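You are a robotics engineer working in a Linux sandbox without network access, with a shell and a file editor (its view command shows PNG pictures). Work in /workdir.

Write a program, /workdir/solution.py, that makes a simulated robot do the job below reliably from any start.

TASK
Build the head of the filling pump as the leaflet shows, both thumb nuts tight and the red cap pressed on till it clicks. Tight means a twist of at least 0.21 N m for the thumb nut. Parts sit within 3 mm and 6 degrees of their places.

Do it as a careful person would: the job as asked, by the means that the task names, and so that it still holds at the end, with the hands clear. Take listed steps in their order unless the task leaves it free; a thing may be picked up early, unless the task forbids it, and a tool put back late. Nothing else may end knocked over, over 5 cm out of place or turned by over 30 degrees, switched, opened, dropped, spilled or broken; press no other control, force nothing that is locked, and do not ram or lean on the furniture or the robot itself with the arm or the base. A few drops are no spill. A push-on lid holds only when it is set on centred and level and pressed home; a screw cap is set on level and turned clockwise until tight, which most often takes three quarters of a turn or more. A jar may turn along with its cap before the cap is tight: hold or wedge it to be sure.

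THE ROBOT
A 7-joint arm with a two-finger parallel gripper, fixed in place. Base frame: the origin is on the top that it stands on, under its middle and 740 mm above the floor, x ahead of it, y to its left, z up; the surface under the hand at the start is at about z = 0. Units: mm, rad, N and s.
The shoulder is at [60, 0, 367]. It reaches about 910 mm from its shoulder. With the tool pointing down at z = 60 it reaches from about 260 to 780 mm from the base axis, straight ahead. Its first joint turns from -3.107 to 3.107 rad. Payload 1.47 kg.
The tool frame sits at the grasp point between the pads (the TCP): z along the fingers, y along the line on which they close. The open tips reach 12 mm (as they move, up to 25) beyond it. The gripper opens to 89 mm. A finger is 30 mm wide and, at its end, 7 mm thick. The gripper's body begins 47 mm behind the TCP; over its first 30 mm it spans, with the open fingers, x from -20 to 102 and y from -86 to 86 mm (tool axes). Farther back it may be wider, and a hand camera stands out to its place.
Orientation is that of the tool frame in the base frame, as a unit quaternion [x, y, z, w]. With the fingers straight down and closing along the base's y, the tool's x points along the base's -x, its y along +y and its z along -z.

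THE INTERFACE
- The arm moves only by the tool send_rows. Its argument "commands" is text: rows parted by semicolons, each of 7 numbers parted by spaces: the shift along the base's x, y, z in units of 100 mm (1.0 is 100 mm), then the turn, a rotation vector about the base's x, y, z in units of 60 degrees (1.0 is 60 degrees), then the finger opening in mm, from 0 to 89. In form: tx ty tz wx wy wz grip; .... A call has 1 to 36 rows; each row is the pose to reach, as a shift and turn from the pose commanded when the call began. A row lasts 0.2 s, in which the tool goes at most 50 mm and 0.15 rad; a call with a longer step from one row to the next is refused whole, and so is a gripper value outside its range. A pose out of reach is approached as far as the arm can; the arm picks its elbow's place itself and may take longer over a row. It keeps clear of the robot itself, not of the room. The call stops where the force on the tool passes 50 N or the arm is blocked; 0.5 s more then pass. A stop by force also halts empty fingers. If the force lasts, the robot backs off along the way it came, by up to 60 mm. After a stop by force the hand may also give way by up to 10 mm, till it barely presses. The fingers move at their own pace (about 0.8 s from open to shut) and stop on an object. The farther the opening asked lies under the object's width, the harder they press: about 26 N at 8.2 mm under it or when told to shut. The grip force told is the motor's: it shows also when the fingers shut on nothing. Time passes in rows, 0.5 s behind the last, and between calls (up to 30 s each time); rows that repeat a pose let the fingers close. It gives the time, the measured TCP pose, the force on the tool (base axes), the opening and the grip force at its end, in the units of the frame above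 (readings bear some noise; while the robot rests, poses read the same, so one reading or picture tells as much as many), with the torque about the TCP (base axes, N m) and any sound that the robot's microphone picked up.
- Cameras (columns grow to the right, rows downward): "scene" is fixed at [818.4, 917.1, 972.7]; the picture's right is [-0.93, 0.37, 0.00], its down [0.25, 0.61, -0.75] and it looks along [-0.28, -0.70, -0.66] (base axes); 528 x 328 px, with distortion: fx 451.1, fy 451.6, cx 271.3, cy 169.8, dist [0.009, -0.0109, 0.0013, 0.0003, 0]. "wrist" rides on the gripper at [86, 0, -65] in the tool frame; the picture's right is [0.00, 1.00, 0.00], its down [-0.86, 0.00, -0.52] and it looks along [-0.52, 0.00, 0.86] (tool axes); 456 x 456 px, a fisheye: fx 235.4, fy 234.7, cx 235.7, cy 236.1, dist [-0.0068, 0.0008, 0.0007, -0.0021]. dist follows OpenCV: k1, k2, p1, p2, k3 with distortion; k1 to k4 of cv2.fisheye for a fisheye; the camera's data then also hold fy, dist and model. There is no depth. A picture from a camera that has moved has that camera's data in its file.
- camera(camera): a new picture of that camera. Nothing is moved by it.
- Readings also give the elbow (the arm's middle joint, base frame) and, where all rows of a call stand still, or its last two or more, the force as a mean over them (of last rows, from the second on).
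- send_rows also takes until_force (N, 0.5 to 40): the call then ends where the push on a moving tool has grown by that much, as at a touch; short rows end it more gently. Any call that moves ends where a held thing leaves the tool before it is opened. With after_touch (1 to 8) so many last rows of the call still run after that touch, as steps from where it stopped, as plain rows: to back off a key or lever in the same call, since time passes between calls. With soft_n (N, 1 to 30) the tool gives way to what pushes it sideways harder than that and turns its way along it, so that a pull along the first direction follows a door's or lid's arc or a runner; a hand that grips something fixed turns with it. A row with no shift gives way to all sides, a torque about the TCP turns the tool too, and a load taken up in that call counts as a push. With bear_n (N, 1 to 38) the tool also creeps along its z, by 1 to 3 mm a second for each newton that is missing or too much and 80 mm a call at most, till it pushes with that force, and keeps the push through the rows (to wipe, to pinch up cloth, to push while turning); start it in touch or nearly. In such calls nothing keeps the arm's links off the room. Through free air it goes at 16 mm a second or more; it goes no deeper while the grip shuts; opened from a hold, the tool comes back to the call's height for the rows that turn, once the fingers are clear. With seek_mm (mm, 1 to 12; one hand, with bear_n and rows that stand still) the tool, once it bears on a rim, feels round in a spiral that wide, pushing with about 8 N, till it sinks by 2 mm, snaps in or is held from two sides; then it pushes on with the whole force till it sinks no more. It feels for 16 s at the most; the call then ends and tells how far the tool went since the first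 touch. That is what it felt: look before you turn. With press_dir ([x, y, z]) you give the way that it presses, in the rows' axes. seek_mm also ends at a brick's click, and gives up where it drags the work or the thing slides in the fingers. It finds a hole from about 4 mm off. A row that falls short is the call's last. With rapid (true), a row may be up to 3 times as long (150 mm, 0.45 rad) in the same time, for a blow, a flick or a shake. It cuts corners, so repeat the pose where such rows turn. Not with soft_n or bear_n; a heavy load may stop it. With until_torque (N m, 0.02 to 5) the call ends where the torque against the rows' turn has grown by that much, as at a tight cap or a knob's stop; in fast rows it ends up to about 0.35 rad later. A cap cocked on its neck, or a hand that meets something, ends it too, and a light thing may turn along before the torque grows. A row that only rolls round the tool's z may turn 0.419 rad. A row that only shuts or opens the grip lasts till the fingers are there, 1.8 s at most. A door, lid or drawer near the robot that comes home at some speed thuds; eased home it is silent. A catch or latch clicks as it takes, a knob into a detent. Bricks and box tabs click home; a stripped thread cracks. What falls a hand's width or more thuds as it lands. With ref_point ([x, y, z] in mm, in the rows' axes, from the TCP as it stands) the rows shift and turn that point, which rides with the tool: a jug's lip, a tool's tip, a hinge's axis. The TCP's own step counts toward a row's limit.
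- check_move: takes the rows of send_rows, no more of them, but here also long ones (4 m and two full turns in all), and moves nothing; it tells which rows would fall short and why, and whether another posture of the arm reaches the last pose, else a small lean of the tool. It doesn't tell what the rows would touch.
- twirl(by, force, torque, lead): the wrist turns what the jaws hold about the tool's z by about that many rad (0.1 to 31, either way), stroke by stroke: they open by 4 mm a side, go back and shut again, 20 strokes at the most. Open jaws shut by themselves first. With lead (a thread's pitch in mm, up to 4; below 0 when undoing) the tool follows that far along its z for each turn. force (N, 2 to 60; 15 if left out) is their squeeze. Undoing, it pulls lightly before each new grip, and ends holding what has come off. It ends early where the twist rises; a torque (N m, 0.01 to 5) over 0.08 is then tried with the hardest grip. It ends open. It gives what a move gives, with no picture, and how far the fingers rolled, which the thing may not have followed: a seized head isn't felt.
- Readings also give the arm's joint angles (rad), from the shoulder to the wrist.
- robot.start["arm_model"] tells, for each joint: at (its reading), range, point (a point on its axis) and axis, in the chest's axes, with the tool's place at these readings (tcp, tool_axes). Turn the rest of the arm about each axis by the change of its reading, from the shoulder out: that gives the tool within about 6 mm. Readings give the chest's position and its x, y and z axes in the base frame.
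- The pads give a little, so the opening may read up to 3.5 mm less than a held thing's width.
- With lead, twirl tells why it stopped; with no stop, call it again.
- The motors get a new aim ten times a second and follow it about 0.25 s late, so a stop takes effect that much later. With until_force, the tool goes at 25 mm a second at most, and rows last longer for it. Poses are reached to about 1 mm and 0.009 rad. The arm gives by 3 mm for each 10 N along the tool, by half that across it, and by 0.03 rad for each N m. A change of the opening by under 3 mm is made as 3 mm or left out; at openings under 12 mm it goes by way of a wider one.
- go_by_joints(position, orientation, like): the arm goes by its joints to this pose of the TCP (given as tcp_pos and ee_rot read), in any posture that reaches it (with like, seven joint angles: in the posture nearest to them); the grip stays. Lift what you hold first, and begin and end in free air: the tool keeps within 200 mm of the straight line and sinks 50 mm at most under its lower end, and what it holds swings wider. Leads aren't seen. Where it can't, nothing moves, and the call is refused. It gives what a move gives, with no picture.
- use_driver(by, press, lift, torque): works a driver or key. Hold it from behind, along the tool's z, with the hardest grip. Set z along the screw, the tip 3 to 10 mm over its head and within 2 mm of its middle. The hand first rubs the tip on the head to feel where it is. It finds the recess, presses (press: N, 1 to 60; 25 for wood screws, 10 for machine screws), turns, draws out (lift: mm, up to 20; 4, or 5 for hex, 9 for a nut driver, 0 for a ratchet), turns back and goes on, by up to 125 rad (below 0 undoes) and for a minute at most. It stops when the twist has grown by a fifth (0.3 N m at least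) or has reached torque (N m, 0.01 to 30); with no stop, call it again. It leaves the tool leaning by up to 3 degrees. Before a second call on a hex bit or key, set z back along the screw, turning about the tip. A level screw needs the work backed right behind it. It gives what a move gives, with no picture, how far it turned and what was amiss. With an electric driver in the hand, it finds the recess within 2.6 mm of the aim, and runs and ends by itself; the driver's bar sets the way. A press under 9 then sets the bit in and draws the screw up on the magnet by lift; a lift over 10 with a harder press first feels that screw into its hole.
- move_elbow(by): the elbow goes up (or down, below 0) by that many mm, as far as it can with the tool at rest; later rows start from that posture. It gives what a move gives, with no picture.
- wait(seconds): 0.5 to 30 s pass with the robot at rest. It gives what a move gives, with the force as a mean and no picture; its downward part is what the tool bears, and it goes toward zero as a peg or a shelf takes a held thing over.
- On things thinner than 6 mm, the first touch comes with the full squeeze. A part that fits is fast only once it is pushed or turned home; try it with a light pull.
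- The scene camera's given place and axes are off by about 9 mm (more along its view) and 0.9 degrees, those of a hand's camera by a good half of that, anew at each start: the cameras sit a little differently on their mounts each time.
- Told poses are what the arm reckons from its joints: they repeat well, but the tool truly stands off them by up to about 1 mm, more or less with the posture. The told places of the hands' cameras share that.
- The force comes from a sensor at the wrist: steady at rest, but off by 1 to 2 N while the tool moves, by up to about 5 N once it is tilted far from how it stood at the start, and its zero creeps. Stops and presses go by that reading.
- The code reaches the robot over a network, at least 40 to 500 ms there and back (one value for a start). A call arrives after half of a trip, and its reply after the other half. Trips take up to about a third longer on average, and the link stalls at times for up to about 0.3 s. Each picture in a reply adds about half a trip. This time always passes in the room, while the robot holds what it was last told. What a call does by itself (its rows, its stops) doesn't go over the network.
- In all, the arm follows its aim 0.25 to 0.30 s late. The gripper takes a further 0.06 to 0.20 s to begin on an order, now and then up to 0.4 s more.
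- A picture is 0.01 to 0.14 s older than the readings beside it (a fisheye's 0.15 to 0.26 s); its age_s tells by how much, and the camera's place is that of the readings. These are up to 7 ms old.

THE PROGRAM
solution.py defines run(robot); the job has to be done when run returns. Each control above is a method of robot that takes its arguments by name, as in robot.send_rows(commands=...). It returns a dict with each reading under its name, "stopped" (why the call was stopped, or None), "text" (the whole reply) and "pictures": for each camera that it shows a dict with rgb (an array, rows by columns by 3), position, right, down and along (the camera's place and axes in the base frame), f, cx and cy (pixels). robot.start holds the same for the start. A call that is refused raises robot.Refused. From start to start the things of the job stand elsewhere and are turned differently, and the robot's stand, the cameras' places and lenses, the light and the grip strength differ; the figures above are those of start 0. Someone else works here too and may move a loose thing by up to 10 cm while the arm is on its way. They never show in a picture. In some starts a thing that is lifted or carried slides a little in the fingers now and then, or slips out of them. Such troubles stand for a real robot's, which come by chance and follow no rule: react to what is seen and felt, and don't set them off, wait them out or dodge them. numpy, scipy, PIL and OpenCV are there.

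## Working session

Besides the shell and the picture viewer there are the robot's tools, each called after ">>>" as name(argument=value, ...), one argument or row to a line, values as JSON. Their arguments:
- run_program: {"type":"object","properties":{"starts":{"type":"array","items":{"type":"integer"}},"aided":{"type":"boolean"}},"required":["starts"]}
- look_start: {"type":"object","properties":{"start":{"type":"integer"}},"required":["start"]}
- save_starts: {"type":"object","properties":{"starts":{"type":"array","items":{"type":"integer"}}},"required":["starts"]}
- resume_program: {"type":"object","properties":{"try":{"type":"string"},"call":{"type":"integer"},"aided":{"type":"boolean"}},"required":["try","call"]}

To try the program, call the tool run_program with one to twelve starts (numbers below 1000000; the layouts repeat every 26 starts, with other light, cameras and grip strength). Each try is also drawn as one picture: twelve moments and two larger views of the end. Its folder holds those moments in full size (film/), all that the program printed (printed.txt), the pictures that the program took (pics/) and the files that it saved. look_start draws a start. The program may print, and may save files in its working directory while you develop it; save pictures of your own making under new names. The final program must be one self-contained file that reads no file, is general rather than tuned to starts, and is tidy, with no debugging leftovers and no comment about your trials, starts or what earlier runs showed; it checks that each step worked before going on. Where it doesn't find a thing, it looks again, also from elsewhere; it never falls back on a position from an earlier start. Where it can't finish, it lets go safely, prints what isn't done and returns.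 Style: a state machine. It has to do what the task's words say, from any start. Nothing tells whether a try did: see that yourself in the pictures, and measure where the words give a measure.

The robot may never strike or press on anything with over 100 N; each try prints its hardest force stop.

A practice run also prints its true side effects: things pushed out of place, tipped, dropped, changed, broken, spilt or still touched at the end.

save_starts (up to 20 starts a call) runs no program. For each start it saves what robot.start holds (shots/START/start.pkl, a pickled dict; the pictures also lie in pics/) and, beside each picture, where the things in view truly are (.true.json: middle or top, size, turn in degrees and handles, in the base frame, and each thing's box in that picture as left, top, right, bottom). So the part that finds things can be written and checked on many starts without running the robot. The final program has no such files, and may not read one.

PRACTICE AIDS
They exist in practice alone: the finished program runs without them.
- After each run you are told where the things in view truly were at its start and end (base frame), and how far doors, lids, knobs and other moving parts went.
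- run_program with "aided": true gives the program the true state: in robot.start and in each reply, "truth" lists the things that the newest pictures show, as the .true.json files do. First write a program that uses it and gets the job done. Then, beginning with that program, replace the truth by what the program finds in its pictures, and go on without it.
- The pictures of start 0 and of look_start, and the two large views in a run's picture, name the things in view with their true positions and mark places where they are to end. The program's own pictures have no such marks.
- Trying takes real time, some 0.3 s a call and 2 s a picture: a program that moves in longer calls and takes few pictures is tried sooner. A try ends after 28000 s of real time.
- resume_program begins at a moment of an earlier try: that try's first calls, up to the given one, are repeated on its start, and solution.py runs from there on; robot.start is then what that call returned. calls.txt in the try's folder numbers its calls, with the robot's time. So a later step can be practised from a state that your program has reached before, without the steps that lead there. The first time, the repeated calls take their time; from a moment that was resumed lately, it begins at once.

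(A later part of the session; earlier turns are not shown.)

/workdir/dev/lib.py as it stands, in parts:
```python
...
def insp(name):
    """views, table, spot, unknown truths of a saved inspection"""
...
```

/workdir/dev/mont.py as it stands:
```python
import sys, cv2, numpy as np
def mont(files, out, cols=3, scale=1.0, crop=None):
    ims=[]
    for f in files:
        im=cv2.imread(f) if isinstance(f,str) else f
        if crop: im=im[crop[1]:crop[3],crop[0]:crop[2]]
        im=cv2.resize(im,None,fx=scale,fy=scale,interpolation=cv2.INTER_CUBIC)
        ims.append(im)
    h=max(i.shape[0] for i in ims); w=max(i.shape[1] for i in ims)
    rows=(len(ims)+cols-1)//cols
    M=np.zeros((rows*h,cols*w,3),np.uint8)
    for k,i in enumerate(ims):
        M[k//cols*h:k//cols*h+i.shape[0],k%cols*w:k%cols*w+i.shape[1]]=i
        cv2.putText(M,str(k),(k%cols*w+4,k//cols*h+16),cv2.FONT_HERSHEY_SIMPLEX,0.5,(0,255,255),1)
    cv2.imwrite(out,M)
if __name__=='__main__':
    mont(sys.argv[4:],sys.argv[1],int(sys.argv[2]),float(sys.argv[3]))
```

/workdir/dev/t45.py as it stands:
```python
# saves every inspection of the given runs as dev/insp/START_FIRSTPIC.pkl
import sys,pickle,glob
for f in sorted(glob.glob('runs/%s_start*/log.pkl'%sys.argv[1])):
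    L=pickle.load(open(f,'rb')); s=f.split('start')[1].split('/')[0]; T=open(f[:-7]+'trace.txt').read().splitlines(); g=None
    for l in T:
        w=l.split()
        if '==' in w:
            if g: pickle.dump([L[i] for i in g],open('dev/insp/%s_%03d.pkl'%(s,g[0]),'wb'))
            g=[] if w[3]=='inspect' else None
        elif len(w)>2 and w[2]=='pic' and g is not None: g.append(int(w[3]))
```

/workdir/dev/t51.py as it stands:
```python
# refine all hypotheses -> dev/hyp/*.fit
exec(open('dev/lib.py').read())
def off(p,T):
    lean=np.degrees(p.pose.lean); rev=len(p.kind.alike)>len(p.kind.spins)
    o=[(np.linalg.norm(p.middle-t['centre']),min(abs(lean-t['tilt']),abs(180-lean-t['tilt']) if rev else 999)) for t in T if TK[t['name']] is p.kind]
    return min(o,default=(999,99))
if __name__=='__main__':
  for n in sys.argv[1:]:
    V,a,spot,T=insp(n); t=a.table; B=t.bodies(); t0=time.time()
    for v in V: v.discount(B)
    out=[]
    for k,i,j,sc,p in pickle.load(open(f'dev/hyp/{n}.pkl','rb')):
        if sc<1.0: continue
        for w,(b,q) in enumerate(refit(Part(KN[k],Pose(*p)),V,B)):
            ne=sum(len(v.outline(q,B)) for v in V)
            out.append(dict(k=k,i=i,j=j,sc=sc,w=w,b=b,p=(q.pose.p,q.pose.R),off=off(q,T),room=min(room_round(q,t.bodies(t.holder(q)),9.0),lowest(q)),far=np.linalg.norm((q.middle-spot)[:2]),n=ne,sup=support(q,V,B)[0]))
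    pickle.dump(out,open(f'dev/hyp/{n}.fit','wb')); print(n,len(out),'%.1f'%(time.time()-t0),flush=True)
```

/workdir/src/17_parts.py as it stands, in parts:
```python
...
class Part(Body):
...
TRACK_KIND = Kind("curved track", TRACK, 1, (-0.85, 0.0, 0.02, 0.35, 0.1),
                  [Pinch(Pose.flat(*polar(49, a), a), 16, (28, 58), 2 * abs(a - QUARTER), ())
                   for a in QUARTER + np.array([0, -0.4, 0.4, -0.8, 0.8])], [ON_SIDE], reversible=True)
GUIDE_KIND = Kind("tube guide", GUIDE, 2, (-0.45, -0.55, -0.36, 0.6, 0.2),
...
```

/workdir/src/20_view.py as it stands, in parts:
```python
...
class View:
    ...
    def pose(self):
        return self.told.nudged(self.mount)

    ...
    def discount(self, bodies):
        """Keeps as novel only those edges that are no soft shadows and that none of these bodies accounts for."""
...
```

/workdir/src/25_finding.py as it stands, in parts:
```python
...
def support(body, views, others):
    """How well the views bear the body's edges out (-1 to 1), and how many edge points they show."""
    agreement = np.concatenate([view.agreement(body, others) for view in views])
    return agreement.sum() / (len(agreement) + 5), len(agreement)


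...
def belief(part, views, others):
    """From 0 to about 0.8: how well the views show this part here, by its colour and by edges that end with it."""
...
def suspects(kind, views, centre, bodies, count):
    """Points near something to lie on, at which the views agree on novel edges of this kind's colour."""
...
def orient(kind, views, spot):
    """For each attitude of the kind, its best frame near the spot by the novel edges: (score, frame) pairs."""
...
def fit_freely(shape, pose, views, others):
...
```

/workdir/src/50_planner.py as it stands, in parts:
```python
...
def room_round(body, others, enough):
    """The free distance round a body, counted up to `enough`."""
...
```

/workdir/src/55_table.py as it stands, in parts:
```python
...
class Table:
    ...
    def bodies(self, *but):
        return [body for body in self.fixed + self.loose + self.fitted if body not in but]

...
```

```bash
cd /workdir && python dev/t45.py 020; ls dev/insp | grep -E "^14[457]_" | tr '\n' ' '; sed -n '/DROP curved/,/spot \[483/p' runs/020_start144/trace.txt | grep -vE "pic|== (choose|inspect)" | cut -c1-200; echo; grep -n -B12 -A12 "Setback: the curved track slipped" runs/020_start145/trace.txt | cut -c1-200
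```

```text
144_009.pkl 144_014.pkl 144_026.pkl 144_036.pkl 144_040.pkl 144_067.pkl 144_071.pkl 144_075.pkl 144_079.pkl 144_083.pkl 144_087.pkl 144_091.pkl 144_095.pkl 144_099.pkl 144_101.pkl 144_105.pkl 144_109.pkl 144_111.pkl 144_115.pkl 144_119.pkl 144_123.pkl 144_127.pkl 144_131.pkl 144_135.pkl 144_139.pkl 144_141.pkl 144_145.pkl 144_149.pkl 144_151.pkl 145_017.pkl 145_032.pkl 145_049.pkl 145_056.pkl 145_062.pkl 145_074.pkl 145_078.pkl 145_082.pkl 145_086.pkl 145_090.pkl 145_092.pkl 145_096.pkl 145_100.pkl 145_104.pkl 145_108.pkl 145_112.pkl 145_116.pkl 145_120.pkl 145_124.pkl 145_128.pkl 145_132.pkl 145_136.pkl 145_138.pkl 145_142.pkl 145_146.pkl 145_150.pkl 145_154.pkl 145_158.pkl 145_162.pkl 147_009.pkl 147_013.pkl 147_017.pkl 147_026.pkl 147_035.pkl 147_039.pkl 147_045.pkl 147_051.pkl 147_055.pkl 147_061.pkl 147_092.pkl 147_103.pkl 147_117.pkl 147_121.pkl 147_125.pkl 147_129.pkl 147_130.pkl 147_134.pkl 147_138.pkl 147_142.pkl 147_146.pkl 147_150.pkl 147_154.pkl 147_156.pkl 147_160.pkl 147_164.pkl 147_168.pkl 147_169.pkl 147_173.pkl 147_177.pkl 147_181.pkl 147_185.pkl 147_189.pkl 147_193.pkl 282  528    DROP curved track carry [245 -231 139]
286  533 == lose 7 tcp [294 -225 205]
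288  536 Setback: the curved track slipped out
298  551    spot [267 -229 12] sight track -0.01 [35 -202 101] l0 off (402, 7)
298  551    truth ('track', (427.0, -262.0, 34.0), 173)
298  551    cpu 14
309  580   REFUSED go_by_joints it found no way there; nothing moved from [-0.66 -0.22 0.48 2.75 0.22 0.50 1.15] to [-1.23 -0.41 1.14 2.93 0.92 0.18 2.97]
315  607    follow thumb nut False [483 -302 8] [0.0 0.0 0.0] s -0.01
315  607    spot [359 -139 0] sight track 0.41 [424 -261 34] l0 off (3, 7) | b nut 0.12 [370 -221 21] l52 off (141, 52) | b nut 0.09 [367 -217 24] l126 off (145, 126)
315  607    truth ('track', (427.0, -262.0, 34.0), 173) ('b nut', (485.0, -301.0, 8.0), 0)
315  607    cpu 24
325  647    spot [483 -302 8] sight b nut 0.53 [484 -301 8] l0 off (1, 0) | b nut 0.53 [484 -301 8] l0 off (1, 0) | b nut 0.22 [483 -300 8] l180 off (2, 180)

282-290  576 == approach 7 tcp [403 -108 205]
283-290  576    curved track [155.1 -110.8 29.0] cost 6.33 tilt 20 tips [0.0 49.0 42.1] w 16 ways 1 3 q [-0.10 -0.77 -0.49 3.13 -0.78 1.05 -0.62]
284-293  581   pic 71
285-293  581    follow curved track True [155 -111 29] [-0.5 -0.1 0.0] s 0.78
286-294  586 == grasp 7 tcp [178 -126 65]
287-295  586   pic 72
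288-295  586    follow curved track True [155 -110 29] [0.2 0.4 -0.0] s 0.67
289-301  593 == carry 7 tcp [188 -136 160]
290-302  593   pic 73
291-302  593    hold curved track d [1.60 0.01 -0.57] [0.6 -0.0 1.5] s 0.65 ('true-est', '[0.6 0.0 -0.5]', 'tilt', 1)
292-303  596    go_by_joints  [400.5 -158.7 248.4] F [1.0 3.7 0.5] T [-0.350 0.060 0.110] gap 5.6 0.1 the held thing left the tool; the commanded pose is now the  thud  
293-303  596 == lose 7 tcp [400 -159 248]
294:305  599 Setback: the curved track slipped out
295-305  599 == choose 7 tcp [398 -162 298]
296-305  599 == inspect 7 tcp [398 -162 298]
297-308  603   pic 74
298-310  607   pic 75
299-312  612   pic 76
300-314  614   pic 77
301-314  614    spot [377 -145 126] sight track 0.24 [545 -208 80] l92 off (46, 2) | track 0.16 [590 -229 25] l90 off (43, 0) | track 0.13 [546 -209 80] l90 off (46, 0)
302-314  614    truth ('track', (554.0, -210.0, 35.0), 90)
303-314  614    cpu 11
304-314  614 == choose 7 tcp [412 -153 224]
305-314  614 == inspect 7 tcp [412 -153 224]
306-317  627   pic 78
```

```bash
cd /workdir && cat dev/t66.py; cat dev/t67.py; OMP_NUM_THREADS=1 python - <<'E'
exec(open('dev/lib.py').read())
for n in ['145_074','145_078','144_071','144_079']:
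    V,a,spot,T=insp(n); print(n,spot,T)
E
```

```text
# crops of inspections around the true part
exec(open('dev/lib.py').read())
rows=[]
for n in sys.argv[3:]:
    V,a,spot,T=insp(n); x=min([x for x in T if x['name']==sys.argv[1]],key=lambda x:np.linalg.norm(x['centre']-spot)); print(n,x)
    rows.append(np.hstack([crop(v,x['centre'],[],int(sys.argv[2]),240) for v in V]+[np.zeros((240,240,3),np.uint8)]*(4-len(V))))
cv2.imwrite('v/a.png',np.vstack(rows))
# top hypotheses of an inspection drawn with per-point accord
exec(open('dev/t51.py').read().split("if __name__")[0])
n,kn,w=sys.argv[1],sys.argv[2],int(sys.argv[3]); V,a,spot,T=insp(n); t=a.table; B=t.bodies(); kind=TK[kn]
x=min([x for x in T if x['name']==kn],key=lambda x:np.linalg.norm(x['centre']-spot)); c=np.array(x['centre'],float); print(x)
S=sorted([s for s in t.sight_around(V,spot) if s[1].kind is kind],key=lambda s:-s[0]); rows=[]; seen=[]
for s,p in S:
    if any(p.resembles(q,3,0.2) for q in seen) or len(seen)==4: continue
    seen.append(p); print('%.2f'%s,'d%.0f/%.0f'%off(p,T),'z',p.pose.R[:,2],'b%.2f sup %.2f'%(belief(p,V,B),support(p,V,B)[0]),[('%.2f'%v.closure(p,B)[0],len(v.outline(p,B))) for v in V])
    ims=[]
    for v in V:
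        im=crop(v,c,[],w,300); lo=np.clip(v.pixels(c).astype(int)-[w,w],0,456-2*w); z=300/2/w
        px,nm=v.trace(v.outline(p,B),p.pose)
        for q,ac in zip((px-lo+0.5)*z-0.5,v.accord(px,nm,v.novel)): cv2.circle(im,(int(round(q[0])),int(round(q[1]))),2,(0,255,0) if ac>0.5 else (0,255,255) if ac>0.15 else (255,0,0),-1)
        ims.append(im)
    rows.append(np.hstack(ims))
cv2.imwrite('v/a.png',np.vstack(rows))
145_074 [ 377.33 -144.06  125.7 ] [{'name': 'curved track', 'centre': [554.0, -210.0, 35.0], 'size': [156.0, 69.0, 58.0], 'yaw': 151.0, 'tilt': 90, 'foot_top_z': [-14.0, 84.0]}]
145_078 [ 545.79 -207.6    79.84] [{'name': 'curved track', 'centre': [554.0, -210.0, 35.0], 'size': [156.0, 69.0, 58.0], 'yaw': 151.0, 'tilt': 90, 'foot_top_z': [-14.0, 84.0]}]
144_071 [ 358.16 -138.78    1.99] [{'name': 'curved track', 'centre': [427.0, -262.0, 34.0], 'size': [156.0, 69.0, 58.0], 'yaw': -17.0, 'tilt': 173, 'foot_top_z': [-5.0, 72.0]}]
144_079 [ 423.48 -261.76   36.19] [{'name': 'curved track', 'centre': [427.0, -262.0, 34.0], 'size': [156.0, 69.0, 58.0], 'yaw': -17.0, 'tilt': 173, 'foot_top_z': [-5.0, 72.0]}]
```

```bash
cd /workdir && OMP_NUM_THREADS=1 python dev/t66.py 'curved track' 130 145_074 145_078 144_071 144_079
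```

```text
145_074 {'name': 'curved track', 'centre': [554.0, -210.0, 35.0], 'size': [156.0, 69.0, 58.0], 'yaw': 151.0, 'tilt': 90, 'foot_top_z': [-14.0, 84.0]}
145_078 {'name': 'curved track', 'centre': [554.0, -210.0, 35.0], 'size': [156.0, 69.0, 58.0], 'yaw': 151.0, 'tilt': 90, 'foot_top_z': [-14.0, 84.0]}
144_071 {'name': 'curved track', 'centre': [427.0, -262.0, 34.0], 'size': [156.0, 69.0, 58.0], 'yaw': -17.0, 'tilt': 173, 'foot_top_z': [-5.0, 72.0]}
144_079 {'name': 'curved track', 'centre': [427.0, -262.0, 34.0], 'size': [156.0, 69.0, 58.0], 'yaw': -17.0, 'tilt': 173, 'foot_top_z': [-5.0, 72.0]}
```

View /workdir/v/a.png

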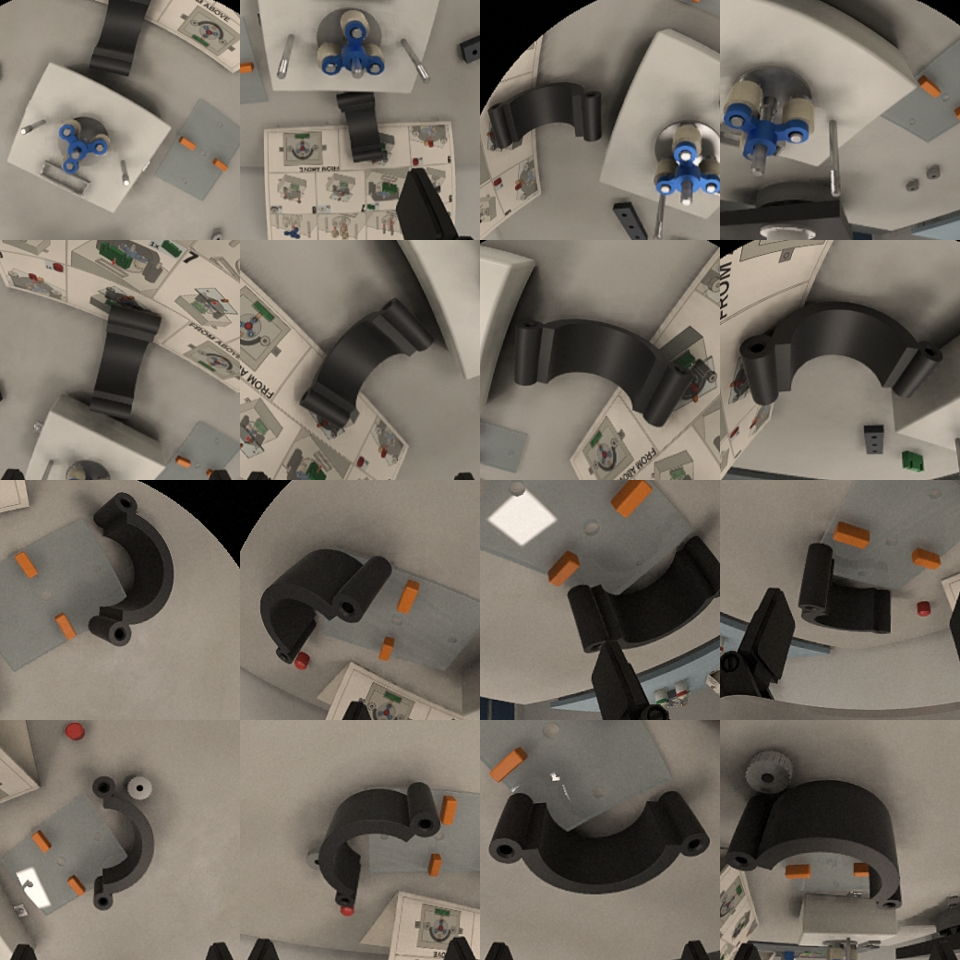

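```bash
cd /workdir && cat dev/t51.py | head -40; cat > dev/t92.py <<'E'
exec(open('dev/t51.py').read().split("if __name__")[0])
for n in sys.argv[1:]:
    V,a,spot,T=insp(n); t=a.table; B=t.bodies(); kind=TRACK_KIND
    x=[x for x in T if x['name']=='curved track'][0]; c=np.array(x['centre'],float)
    for v in V: v.discount(B)
    print(n,'spot',spot,'suspects',np.array(suspects(kind,V,spot,B,4)).round().tolist())
    F=sorted(orient(kind,V,c),key=lambda p:-p[0])[:4]
    for s,p in F:
        q=Part(kind,p); f=Part(kind,fit_freely(kind.shape,p,V,B))
        print('  %.1f'%s,q.middle,p.R[:,2],'-> free',f.middle,f.pose.R[:,2],'b %.2f sup %.2f room %.1f'%(belief(f,V,B),support(f,V,B)[0],room_round(f,B,3.0)),[(getattr(b,'kind',None) and b.kind.name,round(float(room_round(f,[b],1.0)),1)) for b in B if room_round(f,[b],1.0)<0])
    for sp in suspects(kind,V,spot,B,4):
        s,p=max(orient(kind,V,sp),key=lambda p:p[0]); print('   at',sp,'%.1f'%s,Part(kind,p).middle,p.R[:,2])
E
OMP_NUM_THREADS=1 python dev/t92.py 145_074 145_078 144_071 144_079
```

```text
# refine all hypotheses -> dev/hyp/*.fit
exec(open('dev/lib.py').read())
def off(p,T):
    lean=np.degrees(p.pose.lean); rev=len(p.kind.alike)>len(p.kind.spins)
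    o=[(np.linalg.norm(p.middle-t['centre']),min(abs(lean-t['tilt']),abs(180-lean-t['tilt']) if rev else 999)) for t in T if TK[t['name']] is p.kind]
    return min(o,default=(999,99))
if __name__=='__main__':
  for n in sys.argv[1:]:
    V,a,spot,T=insp(n); t=a.table; B=t.bodies(); t0=time.time()
    for v in V: v.discount(B)
    out=[]
    for k,i,j,sc,p in pickle.load(open(f'dev/hyp/{n}.pkl','rb')):
        if sc<1.0: continue
        for w,(b,q) in enumerate(refit(Part(KN[k],Pose(*p)),V,B)):
            ne=sum(len(v.outline(q,B)) for v in V)
            out.append(dict(k=k,i=i,j=j,sc=sc,w=w,b=b,p=(q.pose.p,q.pose.R),off=off(q,T),room=min(room_round(q,t.bodies(t.holder(q)),9.0),lowest(q)),far=np.linalg.norm((q.middle-spot)[:2]),n=ne,sup=support(q,V,B)[0]))
    pickle.dump(out,open(f'dev/hyp/{n}.fit','wb')); print(n,len(out),'%.1f'%(time.time()-t0),flush=True)
145_074 spot [ 377.33 -144.06  125.7 ] suspects [[507.0, -199.0, 62.0], [557.0, -219.0, 13.0], [562.0, -159.0, 48.0], [477.0, -199.0, 125.0]]
  4.1 [ 547.82 -222.37   59.74] [-0.61 -0.79  0.  ] -> free [ 548.69 -221.96   60.92] [-0.63 -0.78 -0.01] b 0.15 sup 0.30 room -0.9 [(None, -0.9)]
  4.0 [ 547.82 -222.37   65.92] [0.61 0.79 0.  ] -> free [ 547.58 -221.57   64.18] [0.61 0.78 0.09] b 0.12 sup 0.28 room -0.8 [(None, -0.8)]
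  3.0 [ 554.   -210.     65.92] [0.46 0.89 0.  ] -> free [ 552.37 -208.64   64.8 ] [0.45 0.89 0.05] b 0.15 sup 0.40 room -1.0 [(None, -1.0)]
  2.9 [ 597.29 -228.55   28.82] [-0.38 -0.92  0.  ] -> free [ 596.03 -230.4    28.85] [-0.44 -0.9  -0.03] b 0.10 sup 0.33 room -1.0 [(None, -1.0)]
   at [ 507.33 -199.06   62.  ] 1.7 [ 550.62 -223.8    62.  ] [0.68 0.74 0.  ]
   at [ 557.33 -219.06   13.  ] 3.4 [ 557.33 -225.24   62.48] [-0.61 -0.79  0.  ]
   at [ 562.33 -159.06   48.  ] 3.6 [ 543.78 -208.54   78.92] [-0.46 -0.89  0.  ]
   at [ 477.33 -199.06  125.  ] 0.3 [ 446.41 -248.54  118.82] [ 0.04 -1.    0.  ]
145_078 spot [ 545.79 -207.6    79.84] suspects [[526.0, -198.0, 20.0], [596.0, -188.0, 13.0], [516.0, -198.0, 90.0], [571.0, -238.0, 69.0]]
  1.0 [ 591.11 -210.     78.29] [-0.84  0.54  0.  ] -> free [ 591.4  -208.96   76.31] [-0.86  0.51 -0.01] b -0.01 sup 0.08 room -0.6 [(None, -0.6)]
  0.9 [ 591.11 -210.     78.29] [ 0.84 -0.54  0.  ] -> free [ 591.41 -209.05   76.44] [ 0.86 -0.5   0.  ] b -0.01 sup 0.08 room -0.7 [(None, -0.7)]
  0.3 [ 547.82 -210.     59.74] [-0.46 -0.89  0.  ] -> free [ 549.35 -210.16   60.95] [-0.47 -0.88 -0.08] b 0.02 sup 0.15 room -0.9 [(None, -0.9)]
  -0.1 [ 603.48 -253.29   65.92] [ 0.79 -0.61  0.  ] -> free [ 603.5  -252.24   63.51] [ 0.78 -0.63 -0.01] b 0.02 sup 0.07 room -1.0 [(None, -1.0)]
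   at [ 525.79 -197.6    20.  ] 0.3 [ 544.35 -203.78   63.29] [-0.46 -0.89  0.  ]
   at [ 595.79 -187.6    13.  ] 1.9 [ 632.9  -224.7    56.29] [-0.74  0.68  0.  ]
   at [ 515.79 -197.6    90.  ] -0.5 [ 552.9  -216.15   52.89] [-0.46 -0.89  0.  ]
   at [ 570.79 -237.6    69.  ] 0.4 [ 620.27 -256.15   31.89] [-0.68  0.74  0.  ]
144_071 spot [ 358.16 -138.78    1.99] suspects [[388.0, -239.0, 69.0], [438.0, -279.0, 41.0], [488.0, -324.0, 20.0], [293.0, -74.0, 132.0]]
  7.0 [ 427. -262.   34.] [0. 0. 1.] -> free [ 425.19 -261.79   34.26] [ 0.05 -0.1   0.99] b 0.50 sup 0.78 room 0.6 []
  5.7 [ 427. -262.   34.] [0. 0. 1.] -> free [ 425.22 -261.79   34.42] [ 0.05 -0.1   0.99] b 0.51 sup 0.81 room 0.8 []
  5.6 [ 420.82 -262.     34.  ] [0. 0. 1.] -> free [ 423.43 -262.07   33.16] [ 0.03 -0.06  1.  ] b 0.20 sup 0.44 room -1.0 [('cover', -1.0)]
  3.8 [ 427. -262.   34.] [0. 0. 1.] -> free [ 427.73 -261.62   34.42] [ 0.04 -0.09  0.99] b 0.19 sup 0.48 room 0.5 []
   at [ 388.16 -238.78   69.  ] 1.6 [ 412.89 -251.15   31.89] [0. 0. 1.]
   at [ 438.16 -278.78   41.  ] 8.9 [ 425.79 -260.23   34.82] [0. 0. 1.]
   at [ 488.16 -323.78   20.  ] 3.2 [ 438.68 -280.49   32.37] [0. 0. 1.]
   at [293.16 -73.78 132.  ] -1.0 [256.05 -92.33 125.82] [0. 0. 1.]
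144_079 spot [ 423.48 -261.76   36.19] suspects [[408.0, -257.0, 55.0], [473.0, -272.0, 34.0], [373.0, -222.0, 6.0], [343.0, -237.0, 69.0]]
  7.0 [ 427. -262.   34.] [0. 0. 1.] -> free [ 425.98 -262.     34.03] [ 0.05 -0.1   0.99] b 0.63 sup 0.78 room 0.4 []
  4.8 [ 427. -262.   34.] [0. 0. 1.] -> free [ 426.35 -261.77   34.22] [ 0.05 -0.11  0.99] b 0.61 sup 0.77 room 0.3 []
  3.1 [ 427. -262.   34.] [0. 0. 1.] -> free [ 426.01 -261.99   34.01] [ 0.05 -0.1   0.99] b 0.63 sup 0.78 room 0.3 []
  2.2 [ 420.82 -262.     34.  ] [0. 0. 1.] -> free [ 422.87 -260.35   34.9 ] [ 0.03 -0.11  0.99] b 0.25 sup 0.37 room 0.4 []
   at [ 408.48 -256.76   55.  ] 1.3 [ 420.85 -262.95   24.08] [0. 0. 1.]
   at [ 473.48 -271.76   34.  ] 2.8 [ 424.   -265.58   27.82] [0. 0. 1.]
   at [ 373.48 -221.76    6.  ] -0.1 [ 422.95 -271.24   30.74] [0. 0. 1.]
   at [ 343.48 -236.76   69.  ] -2.6 [ 349.66 -242.95   38.08] [0. 0. 1.]
```

```bash
cd /workdir && cat src/50_planner.py; cat dev/t63.py
```

```text
# ---------------------------------------------------------------- planning

LIFT = 95.0
TRAVEL_ROOM = 20.0
STEEPEST = 1.45
NARROW_ROOM = 6.0
NARROW_COST = 2.0
HIGHEST_COST = 12.0

# A way leads from a frame of the tool out to free air: its frames, in the tool's, and the posture at its end.
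Way = collections.namedtuple("Way", "cost frames joints")
# A frame of the tool at a part, with a way for the open hand and one for the hand with the part in it.
Stance = collections.namedtuple("Stance", "cost tool opening open_way loaded_way")
Plan = collections.namedtuple("Plan", "cost grip pick")


def tilt_cost(tilt):
    return np.where(tilt < STEEPEST, 1.2 * tilt ** 2, np.inf)


def bearing(point):
    return np.arctan2(point[1] - SHOULDER[1], point[0] - SHOULDER[0])


def ring_frame(angle, radius=390.0, tilt=-0.3):
    """High over the table, with the camera on the outer side."""
    return hand_frame(SHOULDER * [1, 1, 0] + polar(radius, angle, 345), angle + np.pi, tilt)


def room_round(body, others, enough):
    """The free distance round a body, counted up to `enough`."""
    for other in others:
        enough = body.clearance(other, enough)
        if enough < -3:
            break
    return enough


def ways_out(tool, rise):
    """The corners of ways from a tool frame to free air: up, leaning away from the arm, back, or aside first."""
    top, outward = rise * UP, bearing(tool.p)
    yield [tool.shifted(top)]
    for back in (-40 * tool.R[:, 2], -90 * tool.R[:, 2]):
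        yield [tool.shifted(back), tool.shifted(back * [1, 1, 0] + top)]
    for lean in (0.15, 0.3):
        leaning = Pose(tool.p, turn(polar(lean, outward + QUARTER)) @ tool.R)
        yield [tool.shifted(0.15 * top), leaning.shifted(0.65 * top), leaning.shifted(top)]
    for length, angle in itertools.product((15, 40, 90), outward + np.radians([0, 45, -45, 90, -90, 135, -135, 180])):
        yield [tool.shifted(shift) for shift in (4 * UP, polar(length, angle, 4), polar(length, angle, rise))]


def lowest(body):
    return (body.shape.wire @ body.pose.R[2]).min() + body.pose.p[2]


class Planner:
    """Finds postures and ways that keep hand, arm and load clear of these bodies, and off the shunned frames."""

    def __init__(self, arm, bodies, shunned=()):
        self.arm, self.bodies, self.shunned, self.strains = arm, bodies, shunned, {}

    def arm_room(self, joints):
        elbow, wrist, _ = chain(joints)
        points = np.linspace(elbow, wrist, 10)
        return min(points[:, 2].min(), *(body.shape.nearest(body.pose.local(points), 90)
                                         for body in self.bodies if body.shape is not COLUMN)) - 50

    def effort(self, tool):
        """What it costs the arm to hold the tool so."""
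        key, tilt = (*np.round(tool.p / 12), *np.round(tool.R[:, ::2].ravel() * 30)), np.pi - tool.lean
        if key not in self.strains:
            self.strains[key] = best_posture(tool, self.arm.limits)[1] if tilt < STEEPEST else np.inf
        return tilt_cost(tilt) + 0.5 * self.strains[key]

    def strain_along(self, frames):
        """How much the arm's strain grows while the tool goes through the frames, and its last posture."""
        joints, first = best_posture(frames[0], self.arm.limits)
        worst = first
        for frame in frames:
            last, (joints, effort) = joints, best_posture(frame, self.arm.limits, joints)
            if joints is None or np.abs(joints - last)[3:].max() > 0.5 or self.arm_room(joints) < 0:
                return np.inf, None
            worst = max(worst, effort)
        return worst - first, joints

    def way_out(self, tool, loads, ways, bound):
        """The easiest of the ways on which each load (shape, hold, bodies, room) keeps that room to those bodies."""
        best = None
        for count, way in enumerate(ways):
            cost = 0.1 * (len(way) - 1)
            if best and count > 4:
                break
            if cost < bound and room_round(Body(loads[0][0], way[-1]), self.bodies, 9.0) > 8:
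                frames = [frame for a, b in itertools.pairwise([tool, *way]) for frame in strides(a, b, 14, 0.1)]
                if all(room_round(Body(shape, frame @ hold), others, 2.0) > room
                       for frame in frames for shape, hold, others, room in loads):
                    effort, joints = self.strain_along([tool, *frames[::-2][::-1]])
                    if cost + 0.5 * effort < bound:
                        best = Way(cost + 0.5 * effort, [tool.inverse() @ frame for frame in way], joints)
                        bound = best.cost - 0.1
        return best

    def tightness(self, tool, grip, hand):
        """What it costs to work at a tool frame: for the arm, for want of room and for want of a view."""
        headroom = lowest(Body(hand_at(round(grip.width)), tool))
        room = room_round(Body(hand, tool), self.bodies, 12.0) if headroom > 1.2 else 0
        if room < 1.5 or any(far < 25 and angle < 0.45 for far, angle in map(tool.apart, self.shunned)):
            return np.inf
        pinched = tool([(0, 0, fingertip(grip.width) + beyond) for beyond in (-8, 2)])
        hidden = np.any([body.hides(pinched, tool(self.arm.camera.p)) for body in self.bodies], axis=0)
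        return self.effort(tool) + 0.4 * max(0, 4 - headroom) + 2 / room - 2 / 12 + 0.6 * hidden.mean()

    def options(self, grip, places, opening, bound):
        """The tool's best frames, with their costs, for the grip on a part in one of these frames."""
        hand = hand_at(round(opening))
        tools = [tool for place in places if tilt_cost(np.pi - (tool := place @ grip.tool).lean) < bound]
        tips = np.array([tool(fingertip_corners(round(opening))) for tool in tools]).reshape(-1, 8, 3)
        room = np.min([tips[..., 2], *(body.distance(tips) for body in self.bodies if body.shape is HOUSING)], axis=0)
        costs = [(self.tightness(tool, grip, hand), tool) for tool, free in zip(tools, room.min(1))
                 if free > 1.2 and self.effort(tool) < bound]
        return sorted((pair for pair in costs if pair[0] < bound), key=lambda pair: pair[0])[:5]

    def stance(self, grip, options, opening, part, rise, bound):
        """The first of these options that has ways in and out; with `part` given, to pick that up."""
        hand = hand_at(round(opening))
        for cost, tool in options:
            ways = list(itertools.islice(ways_out(tool, rise), None if part else 1))
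            way = loaded = self.way_out(tool, [(hand, Pose(), self.bodies + [part] * bool(part), 1.2)], ways, bound - cost)
            if way and part:
                others = [body for body in self.bodies if part.clearance(body, 0.0) > -4]
                loads = [(hand_at(round(grip.width)), Pose(), self.bodies, 1.2),
                         (part.shape, tool.inverse() @ part.pose, others, room_round(part, others, 2.0) - 0.5)]
                loaded = self.way_out(tool, loads, ways, bound - cost - way.cost)
            if loaded:
                return Stance(cost + way.cost + loaded.cost, tool, opening, way, loaded)
        return None

    def put(self, grip, places, rise, bound=np.inf):
        opening = grip.width + RELEASE_ROOM
        return self.stance(grip, self.options(grip, places, opening, bound), opening, None, rise, bound)

    def plan(self, part, places, rise, rivals=25):
        """The best grip by which to pick the part up and bring it to one of the places, of the first and some rivals."""
        kind, best, attempts = part.kind, None, 30
        starts = [part.pose @ alike for alike in kind.alike]
        pointing = np.array([grip.tool.R[:, 2] for grip in kind.grips])
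        floors = np.array([grip.cost for grip in kind.grips])
        for frames in (starts, places):
            downward = (-pointing @ np.array([frame.R[2] for frame in frames]).T).max(1)
            floors += tilt_cost(np.arccos(np.clip(downward, -1, 1)))
        floors = (floors[:, None] + [0, NARROW_COST]).ravel()
        for index in np.argsort(floors, kind="stable"):
            grip, bound = kind.grips[index // 2], best.cost - 0.1 if best else HIGHEST_COST
            if floors[index] >= bound or best and rivals <= 0 or attempts <= 0:
                break
            opening, cost = grip.width + (PICK_ROOM, NARROW_ROOM)[index % 2], grip.cost + NARROW_COST * (index % 2)
            options = self.options(grip, starts, opening, bound - cost)
            put = options and self.put(grip, places, rise, bound - cost - options[0][0])
            pick = put and self.stance(grip, options, opening, part, LIFT, bound - cost - put.cost)
            rivals, attempts = rivals - bool(best), attempts - bool(put)
            if pick:
                best = Plan(cost + pick.cost + put.cost, grip, pick)
        return best

    def route(self, goal, gap, load):
        """Postures to pass through, joint by joint, from the arm's present one to the goal."""
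        start, limits = self.arm.joints, self.arm.limits

        def room(joints):
            tool = chain(joints)[2]
            pieces = [Body(hand_at(round(gap)), tool)] + ([Body(load.shape, tool @ load.pose)] if load else [])
            return min(self.arm_room(joints) + TRAVEL_ROOM,
                       *(min(room_round(piece, self.bodies, TRAVEL_ROOM), lowest(piece)) for piece in pieces))

        ends = [(chain(joints)[2].p, room(joints)) for joints in (start, goal)]

        def passable(a, b):
            for joints in np.linspace(a, b, int(np.abs(b - a).max() / 0.04) + 4)[1:-1]:
                place = chain(joints)[2].p
                needed = min(free - 2 + 0.15 * np.linalg.norm(place - end) for end, free in ends)
                if room(joints) < min(needed, TRAVEL_ROOM - 1):
                    return False
            return True

        def raised(joints, height):
            tool = chain(joints)[2]
            return best_posture(tool.shifted(max(0, height - tool.p[2]) * UP), limits, joints)[0]

        def on_ring(joints, height):
            tool = chain(joints)[2]
            return best_posture(Pose(ring_frame(bearing(tool.p)).p * [1, 1, 0] + height * UP, tool.R), limits, joints)[0]

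        routes = [[start, goal]]
        for height in (170, 230, 290, 360):
            firsts, lasts = ([detour(joints, height) for detour in (raised, on_ring)] for joints in (start, goal))
            routes += [[start, stop, goal] for stop in firsts + lasts]
            routes += [[start, first, last, goal] for first in firsts for last in lasts]
        for route in routes:
            if all(stop is not None for stop in route) and all(passable(a, b) for a, b in itertools.pairwise(route)):
                return [joints for a, b in itertools.pairwise(route) if np.abs(b - a).max() > 0.005
                        for joints in np.linspace(a, b, int(np.abs(b - a)[:6].max() / 1.1) + 2)[1:]]
        raise Stuck("no clear way")

    def vantage(self, spot, distance, used):
        """Joint angles from which the camera looks down on the spot, aslant from elsewhere if eyes were used before."""
        around = spot + np.concatenate([polar(radius, spread(0, 2 * np.pi, 8)) for radius in (15, 50, 100)])
        choices = []
        for heading, tilt in itertools.product(spread(0, 2 * np.pi, 12), (-0.3, 0.0, 0.35, 0.7)):
            frame = hand_frame((0, 0, 0), heading, tilt)
            camera = frame @ self.arm.camera
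            ray = camera.R @ unit([0, -0.25, 1])
            eye = spot - distance * ray
            tool = frame.shifted(eye - camera.p)
            joints, effort = best_posture(tool, self.arm.limits)
            if joints is not None:
                hidden = np.any([body.hides(around, eye) for body in self.bodies], axis=0).mean()
                again = sum(np.exp(-np.linalg.norm(eye - other) / 120) for other in used)
                slant = abs(np.arccos(-ray[2]) - (0.65 if used else 0.3))
                choices.append((0.5 * effort + 1.5 * slant + 3 * hidden + 3 * again, tool, joints))
        for _, tool, joints in sorted(choices, key=lambda choice: choice[0]):
            if room_round(Body(hand_at(89), tool), self.bodies, 30.0) > 25 and self.arm_room(joints) > 10:
                return joints
        return None
# synthetic recovery chains: kind index, rest index, count
exec(open('dev/lib.py').read())
def stage(s,idx):
    a=Assembly(_Rb); a.table=t=table_of(s); home=None
    for st in STEPS[:idx+1]:
        p=t.of_kind(st.kind)[0]; t.take(p); home=p.middle
        if len(t.fitted)<idx: p.pose=t.housing.pose@st.seat; t.fitted.append(p)
    return a,t,home
def chain_of(a,t,p):
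    log=[]
    for _ in range(5):
        for part,places,rise in a.errands([p]):
            pl=places and a.planner(part).plan(part,places,rise)
            if pl: break
        else: return log+['NO WAY']
        part.pose=pl.pick.tool@pl.grip.tool.inverse(); P=a.planner(part)
        tag='%s%.1f/%.0f'%('' if part is p else part.kind.name[-4:]+':',pl.cost,np.degrees(np.pi-pl.pick.tool.lean))
        if part is p and P.put(pl.grip,*t.seats(a.step)): return log+[tag,'ok']
        for r in part.kind.rests:
            put=P.put(pl.grip,t.spare_places(part,r),LIFT)
            if put: break
        else: return log+[tag,'NO PARK']
        part.pose=put.tool@pl.grip.tool.inverse(); log.append(tag+'>l%.0f'%np.degrees(part.pose.lean))
        if part.kind is STAR_KIND and part.pose.lean<1.4: part.pose=Pose.flat(*part.middle[:2],0,1.0)
    return log+['LOOP']
if __name__=='__main__':
  rng=np.random.default_rng(1)
  for spec in sys.argv[2:]:
    idx,ri=map(int,spec.split(':')); kind=STEPS[idx].kind; res=[]; t0=time.time()
    while len(res)<int(sys.argv[1]):
        s=int(rng.integers(26))
        try: a,t,home=stage(s,idx)
        except IndexError: continue
        c=home+rng.uniform(0,0.8)*(t.housing.pose.p-home)+rng.normal(0,50,3)
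        p=Part(kind,Pose.flat(*c[:2],0,rng.uniform(0,7))@kind.rests[ri])
        if room_round(p,t.bodies(),1.0)<0.5 or t.housing.distance(p.middle)<0: continue
        t.loose.append(p); r=np.linalg.norm(p.middle[:2]-(60,0)); rm=room_round(p,t.bodies(p),99); L=chain_of(a,t,p); res.append(L[-1]=='ok')
        if L[-1]!='ok' or len(res)<3: print('  ',s,'r%.0f room %.0f'%(r,rm),*L,flush=True)
    print(kind.name,ri,'%d/%d'%(sum(res),len(res)),'%.0fs each'%((time.time()-t0)/len(res)),flush=True)
```

```bash
cd /workdir && sed -n '1,/^DECK/p' src/15_shapes.py
```

```text
# ---------------------------------------------------------------- what things look like

SOCKETS = np.radians([-90, 30, 150])
SOCKET_RADIUS = 26.0
STUDS = (-66.0, 66.0)
FRAME_Y = -64.0
DECK = 70.0
```

```bash
cd /workdir && python - <<'E'
from scipy.spatial.transform import Rotation as R
import numpy as np
print((R.from_rotvec([-np.pi/2,0,0])*R.from_rotvec([0,0,0.196])).as_rotvec())
E
sed -i 's/^ON_SIDE, ON_END, OVER, TIPPING = .*/ON_SIDE, ON_END, OVER = (QUARTER, 0, 0), (0, QUARTER, 0), (np.pi, 0, 0)\nTIPPING, ROCKING = (-1.15, 0, 0), (-1.565, 0.154, 0.154)/; s/0.8, -0.8, 0.8\])\], \[ON_SIDE\], reversible=True)/XX/; s/-0.8, 0.8\])\], \[ON_SIDE\], reversible=True)/-0.8, 0.8])], [ON_SIDE, ROCKING], reversible=True)/' src/17_parts.py && grep -n "ROCKING" src/17_parts.py && OMP_NUM_THREADS=1 timeout 550 python dev/t63.py 8 7:1 7:2
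```

```text
[-1.56531215  0.15389357  0.15389357]
104:TIPPING, ROCKING = (-1.15, 0, 0), (-1.565, 0.154, 0.154)
115:                   for a in QUARTER + np.array([0, -0.4, 0.4, -0.8, 0.8])], [ON_SIDE, ROCKING], reversible=True)
   21 r204 room 26 NO WAY
   13 r496 room 39 4.5/82>l0 1.1/0 ok
   12 r111 room 1 NO WAY
   8 r169 room 9 NO WAY
   4 r459 room 73  nut:1.0/0>l0 NO WAY
curved track 1 4/8 1s each
   24 r213 room 1 NO WAY
   0 r420 room 80 over:1.2/10>l0 over:1.2/0>l0 NO WAY
   6 r161 room 19 NO WAY
   2 r235 room 17 over:1.2/0>l0 NO WAY
   25 r234 room 31 over:0.9/0>l0 over:0.9/0>l0 over:0.9/0>l0 over:0.9/0>l0 over:0.9/0>l0 LOOP
   3 r329 room 25 NO WAY
   13 r619 room 98 NO WAY
   14 r256 room 10 over:1.1/0>l0 over:0.9/0>l0 over:0.9/0>l0 over:0.9/0>l0 over:0.9/0>l0 LOOP
curved track 2 0/8 1s each
```

```bash
cd /workdir && cat src/40_arm.py; cat dev/build.py; ls dev | grep -v "^t[0-9]" | tr '\n' ' '; sed -n 300,316p runs/020_start145/calls.txt | cut -c1-150
```

```text
# ---------------------------------------------------------------- the controls

class Stuck(Exception):
    """A move could not be planned, was refused or did not get where it should."""


class Arm:
    """The robot's controls in terms of frames, and its latest readings."""

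    def __init__(self, robot):
        self.robot = robot
        self.limits = np.array(robot.start["arm_model"]["range"])
        self.mount = np.zeros(6)
        self.note(robot.start)
        self.opening = self.gap
        self.first_view = View(robot.start["pictures"]["wrist"], self.tool, self.gap, self.mount)
        self.camera = self.tool.inverse() @ self.first_view.told

    def note(self, reply):
        self.tool = Pose(reply["tcp_pos"], Rotation.from_quat(reply["ee_rot"]).as_matrix())
        self.gap, self.joints = reply["finger_gap"], np.array(reply["joint angles"])
        self.stopped, self.heard = reply["stopped"] or "", str(reply.get("heard") or "")
        return reply

    def call(self, control, **arguments):
        try:
            return getattr(self.robot, control)(**arguments)
        except self.robot.Refused as refusal:
            raise Stuck(str(refusal)) from refusal

    def look(self):
        return View(self.call("camera", camera="wrist")["pictures"]["wrist"], self.tool, self.gap, self.mount)

    def send(self, frames, **options):
        """Goes through the frames, a row each. True unless it was stopped or fell short."""
        for first in range(0, len(frames), 36):
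            rows = [[*(frame.p - self.tool.p) / 100,
                     *Rotation.from_matrix(frame.R @ self.tool.R.T).as_rotvec() * 3 / np.pi, self.opening]
                    for frame in frames[first:first + 36]]
            commands = "; ".join(" ".join(f"{value:.5f}" for value in row) for row in rows)
            self.note(self.call("send_rows", commands=commands, **options))
            if self.stopped or self.tool.apart(frames[first + len(rows) - 1])[0] > 4:
                return False
        return True

    def move(self, target, step=15.0, **options):
        """Goes straight to the target, by `step` mm a row."""
        return self.send(strides(self.tool, target, step), **options)

    def shift(self, by, step, **options):
        return self.move(self.tool.shifted(by), step, **options)

    def trim(self, target):
        """Takes out what a move left between the tool and its target."""
        for _ in range(2):
            distance, angle = self.tool.apart(target)
            if distance > 0.3 or angle > 0.006:
                self.move(target, 3.0, until_force=8)

    def fingers(self, opening):
        self.opening = float(np.clip(opening, 0, 89))
        self.send([self.tool] * 2)

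    def swing(self, joints):
        """Goes to a posture joint by joint, or else takes the tool along the same way by rows."""
        target = chain(joints)[2]
        try:
            self.note(self.call("go_by_joints", position=target.p.tolist(), like=joints.tolist(),
                                orientation=Rotation.from_matrix(target.R).as_quat().tolist()))
        except Stuck:
            count = int(np.abs(joints - self.joints).sum() / 0.04) + 2
            self.send([chain(stop)[2] for stop in np.linspace(self.joints, joints, count)[1:]])
        return not self.stopped and self.tool.apart(target)[0] < 8

    def twirl(self, **options):
        reply = self.note(self.call("twirl", **options))
        self.opening = self.gap
        return reply["text"]
import glob,sys,re
s='\n\n'.join(open(f).read() for f in sorted(glob.glob('src/*.py')))
s=s.replace('Rotation\n\n\n\n','Rotation\n\n')
if 'dev' in sys.argv:
    body=s[s.index('    # The states'):]
    states=[n for n in re.findall(r'    def (\w+)\(self\):',body)]
    s+='\n_STATES=%r\n'%states+open('dev/hook.py').read()
    for a in sys.argv[2:]: s+=open(a).read()
open('solution.py','w').write(s)
compile(s,'solution.py','exec'); print(len(s.splitlines()),'lines')
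base.py build.py cam.py dims.py drops.py e1.py e2.py e3.py e4.py e5.py e5h.py e6.py e6h.py e7.py e8.py ev.sh h.pkl hook.py hyp ik.py insp kin.py layouts.pkl lib.py lint.py mont.py mounts.pkl new_find.py pics013.pkl pinviews.pkl probe1.py probe2.py r23.pkl sb.sh sets.sh show.py slides.py tab.py 300 593.4 s send_rows
301 593.4 s camera
302 595.6 s go_by_joints
303 597.2 s send_rows
304 599.1 s send_rows
305 600.9 s send_rows
306 602.9 s go_by_joints
307 603.0 s camera
308 606.6 s go_by_joints
309 606.7 s camera
310 611.9 s go_by_joints
311 611.9 s camera
312 614.3 s go_by_joints
313 614.3 s camera
314 625.2 s send_rows
315 627.0 s go_by_joints
316 627.0 s camera
```

```bash
cd /workdir && cat src/10_geometry.py | sed -n '/^class Block/,$p'
```

```text
class Block:
    """A box between limits on the axes of a frame; `edges` names those that pictures show."""

    def __init__(self, xs, ys, zs, frame=Pose(), edges="top side foot"):
        low, high = np.sort([xs, ys, zs]).T
        self.frame = frame @ Pose((low + high) / 2)
        self.half = (high - low) / 2
        self.shown = edges.split()

    def distance(self, points):
        x, y, z = np.moveaxis(np.abs(self.frame.local(points)) - self.half, -1, 0)
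        outside = np.hypot(np.hypot(np.maximum(x, 0), np.maximum(y, 0)), np.maximum(z, 0))
        return outside + np.minimum(np.maximum(np.maximum(x, y), z), 0)

    def hides(self, points, eye):
        start, ways = self.frame.local(eye), (points - eye) @ self.frame.R + 1e-9
        a, b = (-self.half - start) / ways, (self.half - start) / ways
        enter = functools.reduce(np.maximum, np.minimum(a, b).T, 0).T
        leave = functools.reduce(np.minimum, np.maximum(a, b).T, 1).T
        return enter < leave - 0.003

    def edges(self, eye, spacing):
        rows = []
        for axis in range(3):
            steps = spread(-1, 1, 2 * self.half[axis] / spacing)
            for signs in itertools.product((-1, 1), repeat=2):
                corner = np.insert(np.array(signs, float), axis, 0)
                if eye is None or ("foot", "side", "top")[int(corner[2]) + 1] in self.shown:
                    along = np.eye(3)[axis]
                    points = self.frame((corner + steps[:, None] * along) * self.half)
                    rows.append(edge_rows(points, self.frame.R @ along, self.frame.R @ (corner * [0.8, 0.8, -0.3])))
        return rows


class Round:
    """An upright cylinder, with a bore if given, or a sector of one around the +y direction."""

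    def __init__(self, x, y, radius, zs, bore=0.0, span=np.pi, edges="top side foot"):
        self.centre = np.array([x, y, 0.0])
        self.radius, self.zs, self.bore, self.span = radius, zs, bore, span
        self.shown = edges.split()

    def distance(self, points):
        q = points - self.centre
        r = np.hypot(q[..., 0], q[..., 1])
        across = np.maximum(r - self.radius, self.bore - r) if self.bore else r - self.radius
        if self.span < np.pi:
            across = np.maximum(across, (np.abs(np.arctan2(q[..., 0], q[..., 1])) - self.span) * r)
        along = np.maximum(q[..., 2] - self.zs[1], self.zs[0] - q[..., 2])
        return np.hypot(np.maximum(across, 0), np.maximum(along, 0)) + np.minimum(np.maximum(across, along), 0)

    def hides(self, points, eye):
        start, ways = eye - self.centre, points - eye + 1e-9
        flat = (ways[..., :2] ** 2).sum(-1)
        nearest = -(ways[..., :2] @ start[:2]) / flat
        half = np.sqrt(np.maximum(nearest ** 2 + ((self.radius - 0.15) ** 2 - start[:2] @ start[:2]) / flat, 0))
        a, b = ((z - start[2]) / ways[..., 2] for z in self.zs)
        enter = np.maximum(np.maximum(nearest - half, np.minimum(a, b)), 0)
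        leave = np.minimum(np.minimum(nearest + half, np.maximum(a, b)), 0.997)
        hidden = enter < leave
        if self.bore:
            steps = np.linspace(enter[hidden], leave[hidden], 14)[1:-1, :, None]
            hidden[hidden] = self.distance(eye + steps * ways[hidden]).min(0) < -0.15
        return hidden

    def edges(self, eye, spacing):
        rows = []
        for end, z, inward in (("foot", self.zs[0], 0.3), ("top", self.zs[1], -0.3)):
            for radius, outward in ((self.radius, 0.8), (self.bore, -0.8)):
                if radius and (eye is None or end in self.shown):
                    a = np.pi / 2 + spread(-self.span, self.span, max(12, 2 * self.span * radius / spacing))
                    rows.append(edge_rows(self.centre + polar(radius, a, z), polar(1, a + np.pi / 2),
                                          polar(outward, a, inward)))
        flanks = np.pi / 2 + spread(-self.span, self.span, 6) if eye is None else self.horizon(eye)
        heights = spread(*self.zs, np.ptp(self.zs) / spacing)[:, None] * UP
        return rows + [edge_rows(self.centre + polar(self.radius, a) + heights, UP, polar(0.8, a)) for a in flanks]

    def horizon(self, eye):
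        """The angles at which the flank turns away from the eye, and those at which polished metal shows streaks."""
        dx, dy, _ = eye - self.centre
        half = np.arccos(min(1, self.radius / max(np.hypot(dx, dy), 1e-6)))
        if "side" not in self.shown or half < 0.5:
            return []
        shares = np.outer((1, 0.4, 0.13) if "streaks" in self.shown else 1, (-1, 1)).ravel()
        return [a for a in np.arctan2(dy, dx) + shares * half if abs(wrap(a - np.pi / 2)) <= self.span]


class Shape:
    """A union of solids, in its own frame."""

    def __init__(self, *solids, spacing=2.5):
        self.solids, self.spacing = solids, spacing
        wires = [np.concatenate(solid.edges(None, 5.0)) for solid in solids]
        self.all_edges = np.concatenate(wires)
        self.wire = self.all_edges[:, 0].copy()
        self.boxes = [(edges[:, 0].min(0) - 1, edges[:, 0].max(0) + 1) for edges in [self.all_edges, *wires]]
        self.middle = np.mean(self.boxes[0], axis=0)
        self.radius = np.linalg.norm(self.wire - self.middle, axis=1).max()

    def nearest(self, points, enough):
        """The least distance of the points, counted up to `enough`."""
        for solid, (low, high) in zip([None, *self.solids], self.boxes):
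            x, y, z = (np.abs(points - (low + high) / 2) < (high - low) / 2 + enough).T
            near = points[x & y & z]
            if solid is None:
                points = near
            elif len(near):
                enough = min(enough, solid.distance(near).min())
            if not len(points):
                break
        return enough

    def distance(self, points):
        return np.min([solid.distance(points) for solid in self.solids], axis=0)

    def hides(self, points, eye):
        return np.any([solid.hides(points, eye) for solid in self.solids], axis=0)

    def edges(self, eye):
        """The edges that show from the eye: not hidden, and not buried where two solids join."""
        edges = np.concatenate([rows for solid in self.solids for rows in solid.edges(eye, self.spacing)])
        edges = edges[self.distance(edges[:, 0] + edges[:, 2]) > -0.1]
        return edges[~self.hides(edges[:, 0], eye)]


class Body:
    """A shape at a place."""

    def __init__(self, shape, pose=Pose()):
        self.shape, self.pose = shape, pose

    @property
    def middle(self):
        return self.pose(self.shape.middle)

    def distance(self, points):
        return self.shape.distance(self.pose.local(points))

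    def hides(self, points, eye):
        rays, line = unit(points - eye), self.middle - eye
        hidden = line @ line - np.maximum(rays @ line, 0) ** 2 < (self.shape.radius + 1) ** 2
        if hidden.any():
            hidden[hidden] = self.shape.hides(self.pose.local(points[hidden]), self.pose.local(eye))
        return hidden

    def clearance(self, other, enough):
        """The free distance to another body, counted up to `enough`."""
        if np.linalg.norm(self.middle - other.middle) < self.shape.radius + other.shape.radius + enough:
            for a, b in ((self, other), (other, self)):
                enough = b.shape.nearest((b.pose.inverse() @ a.pose)(a.shape.wire), enough)
        return enough
```

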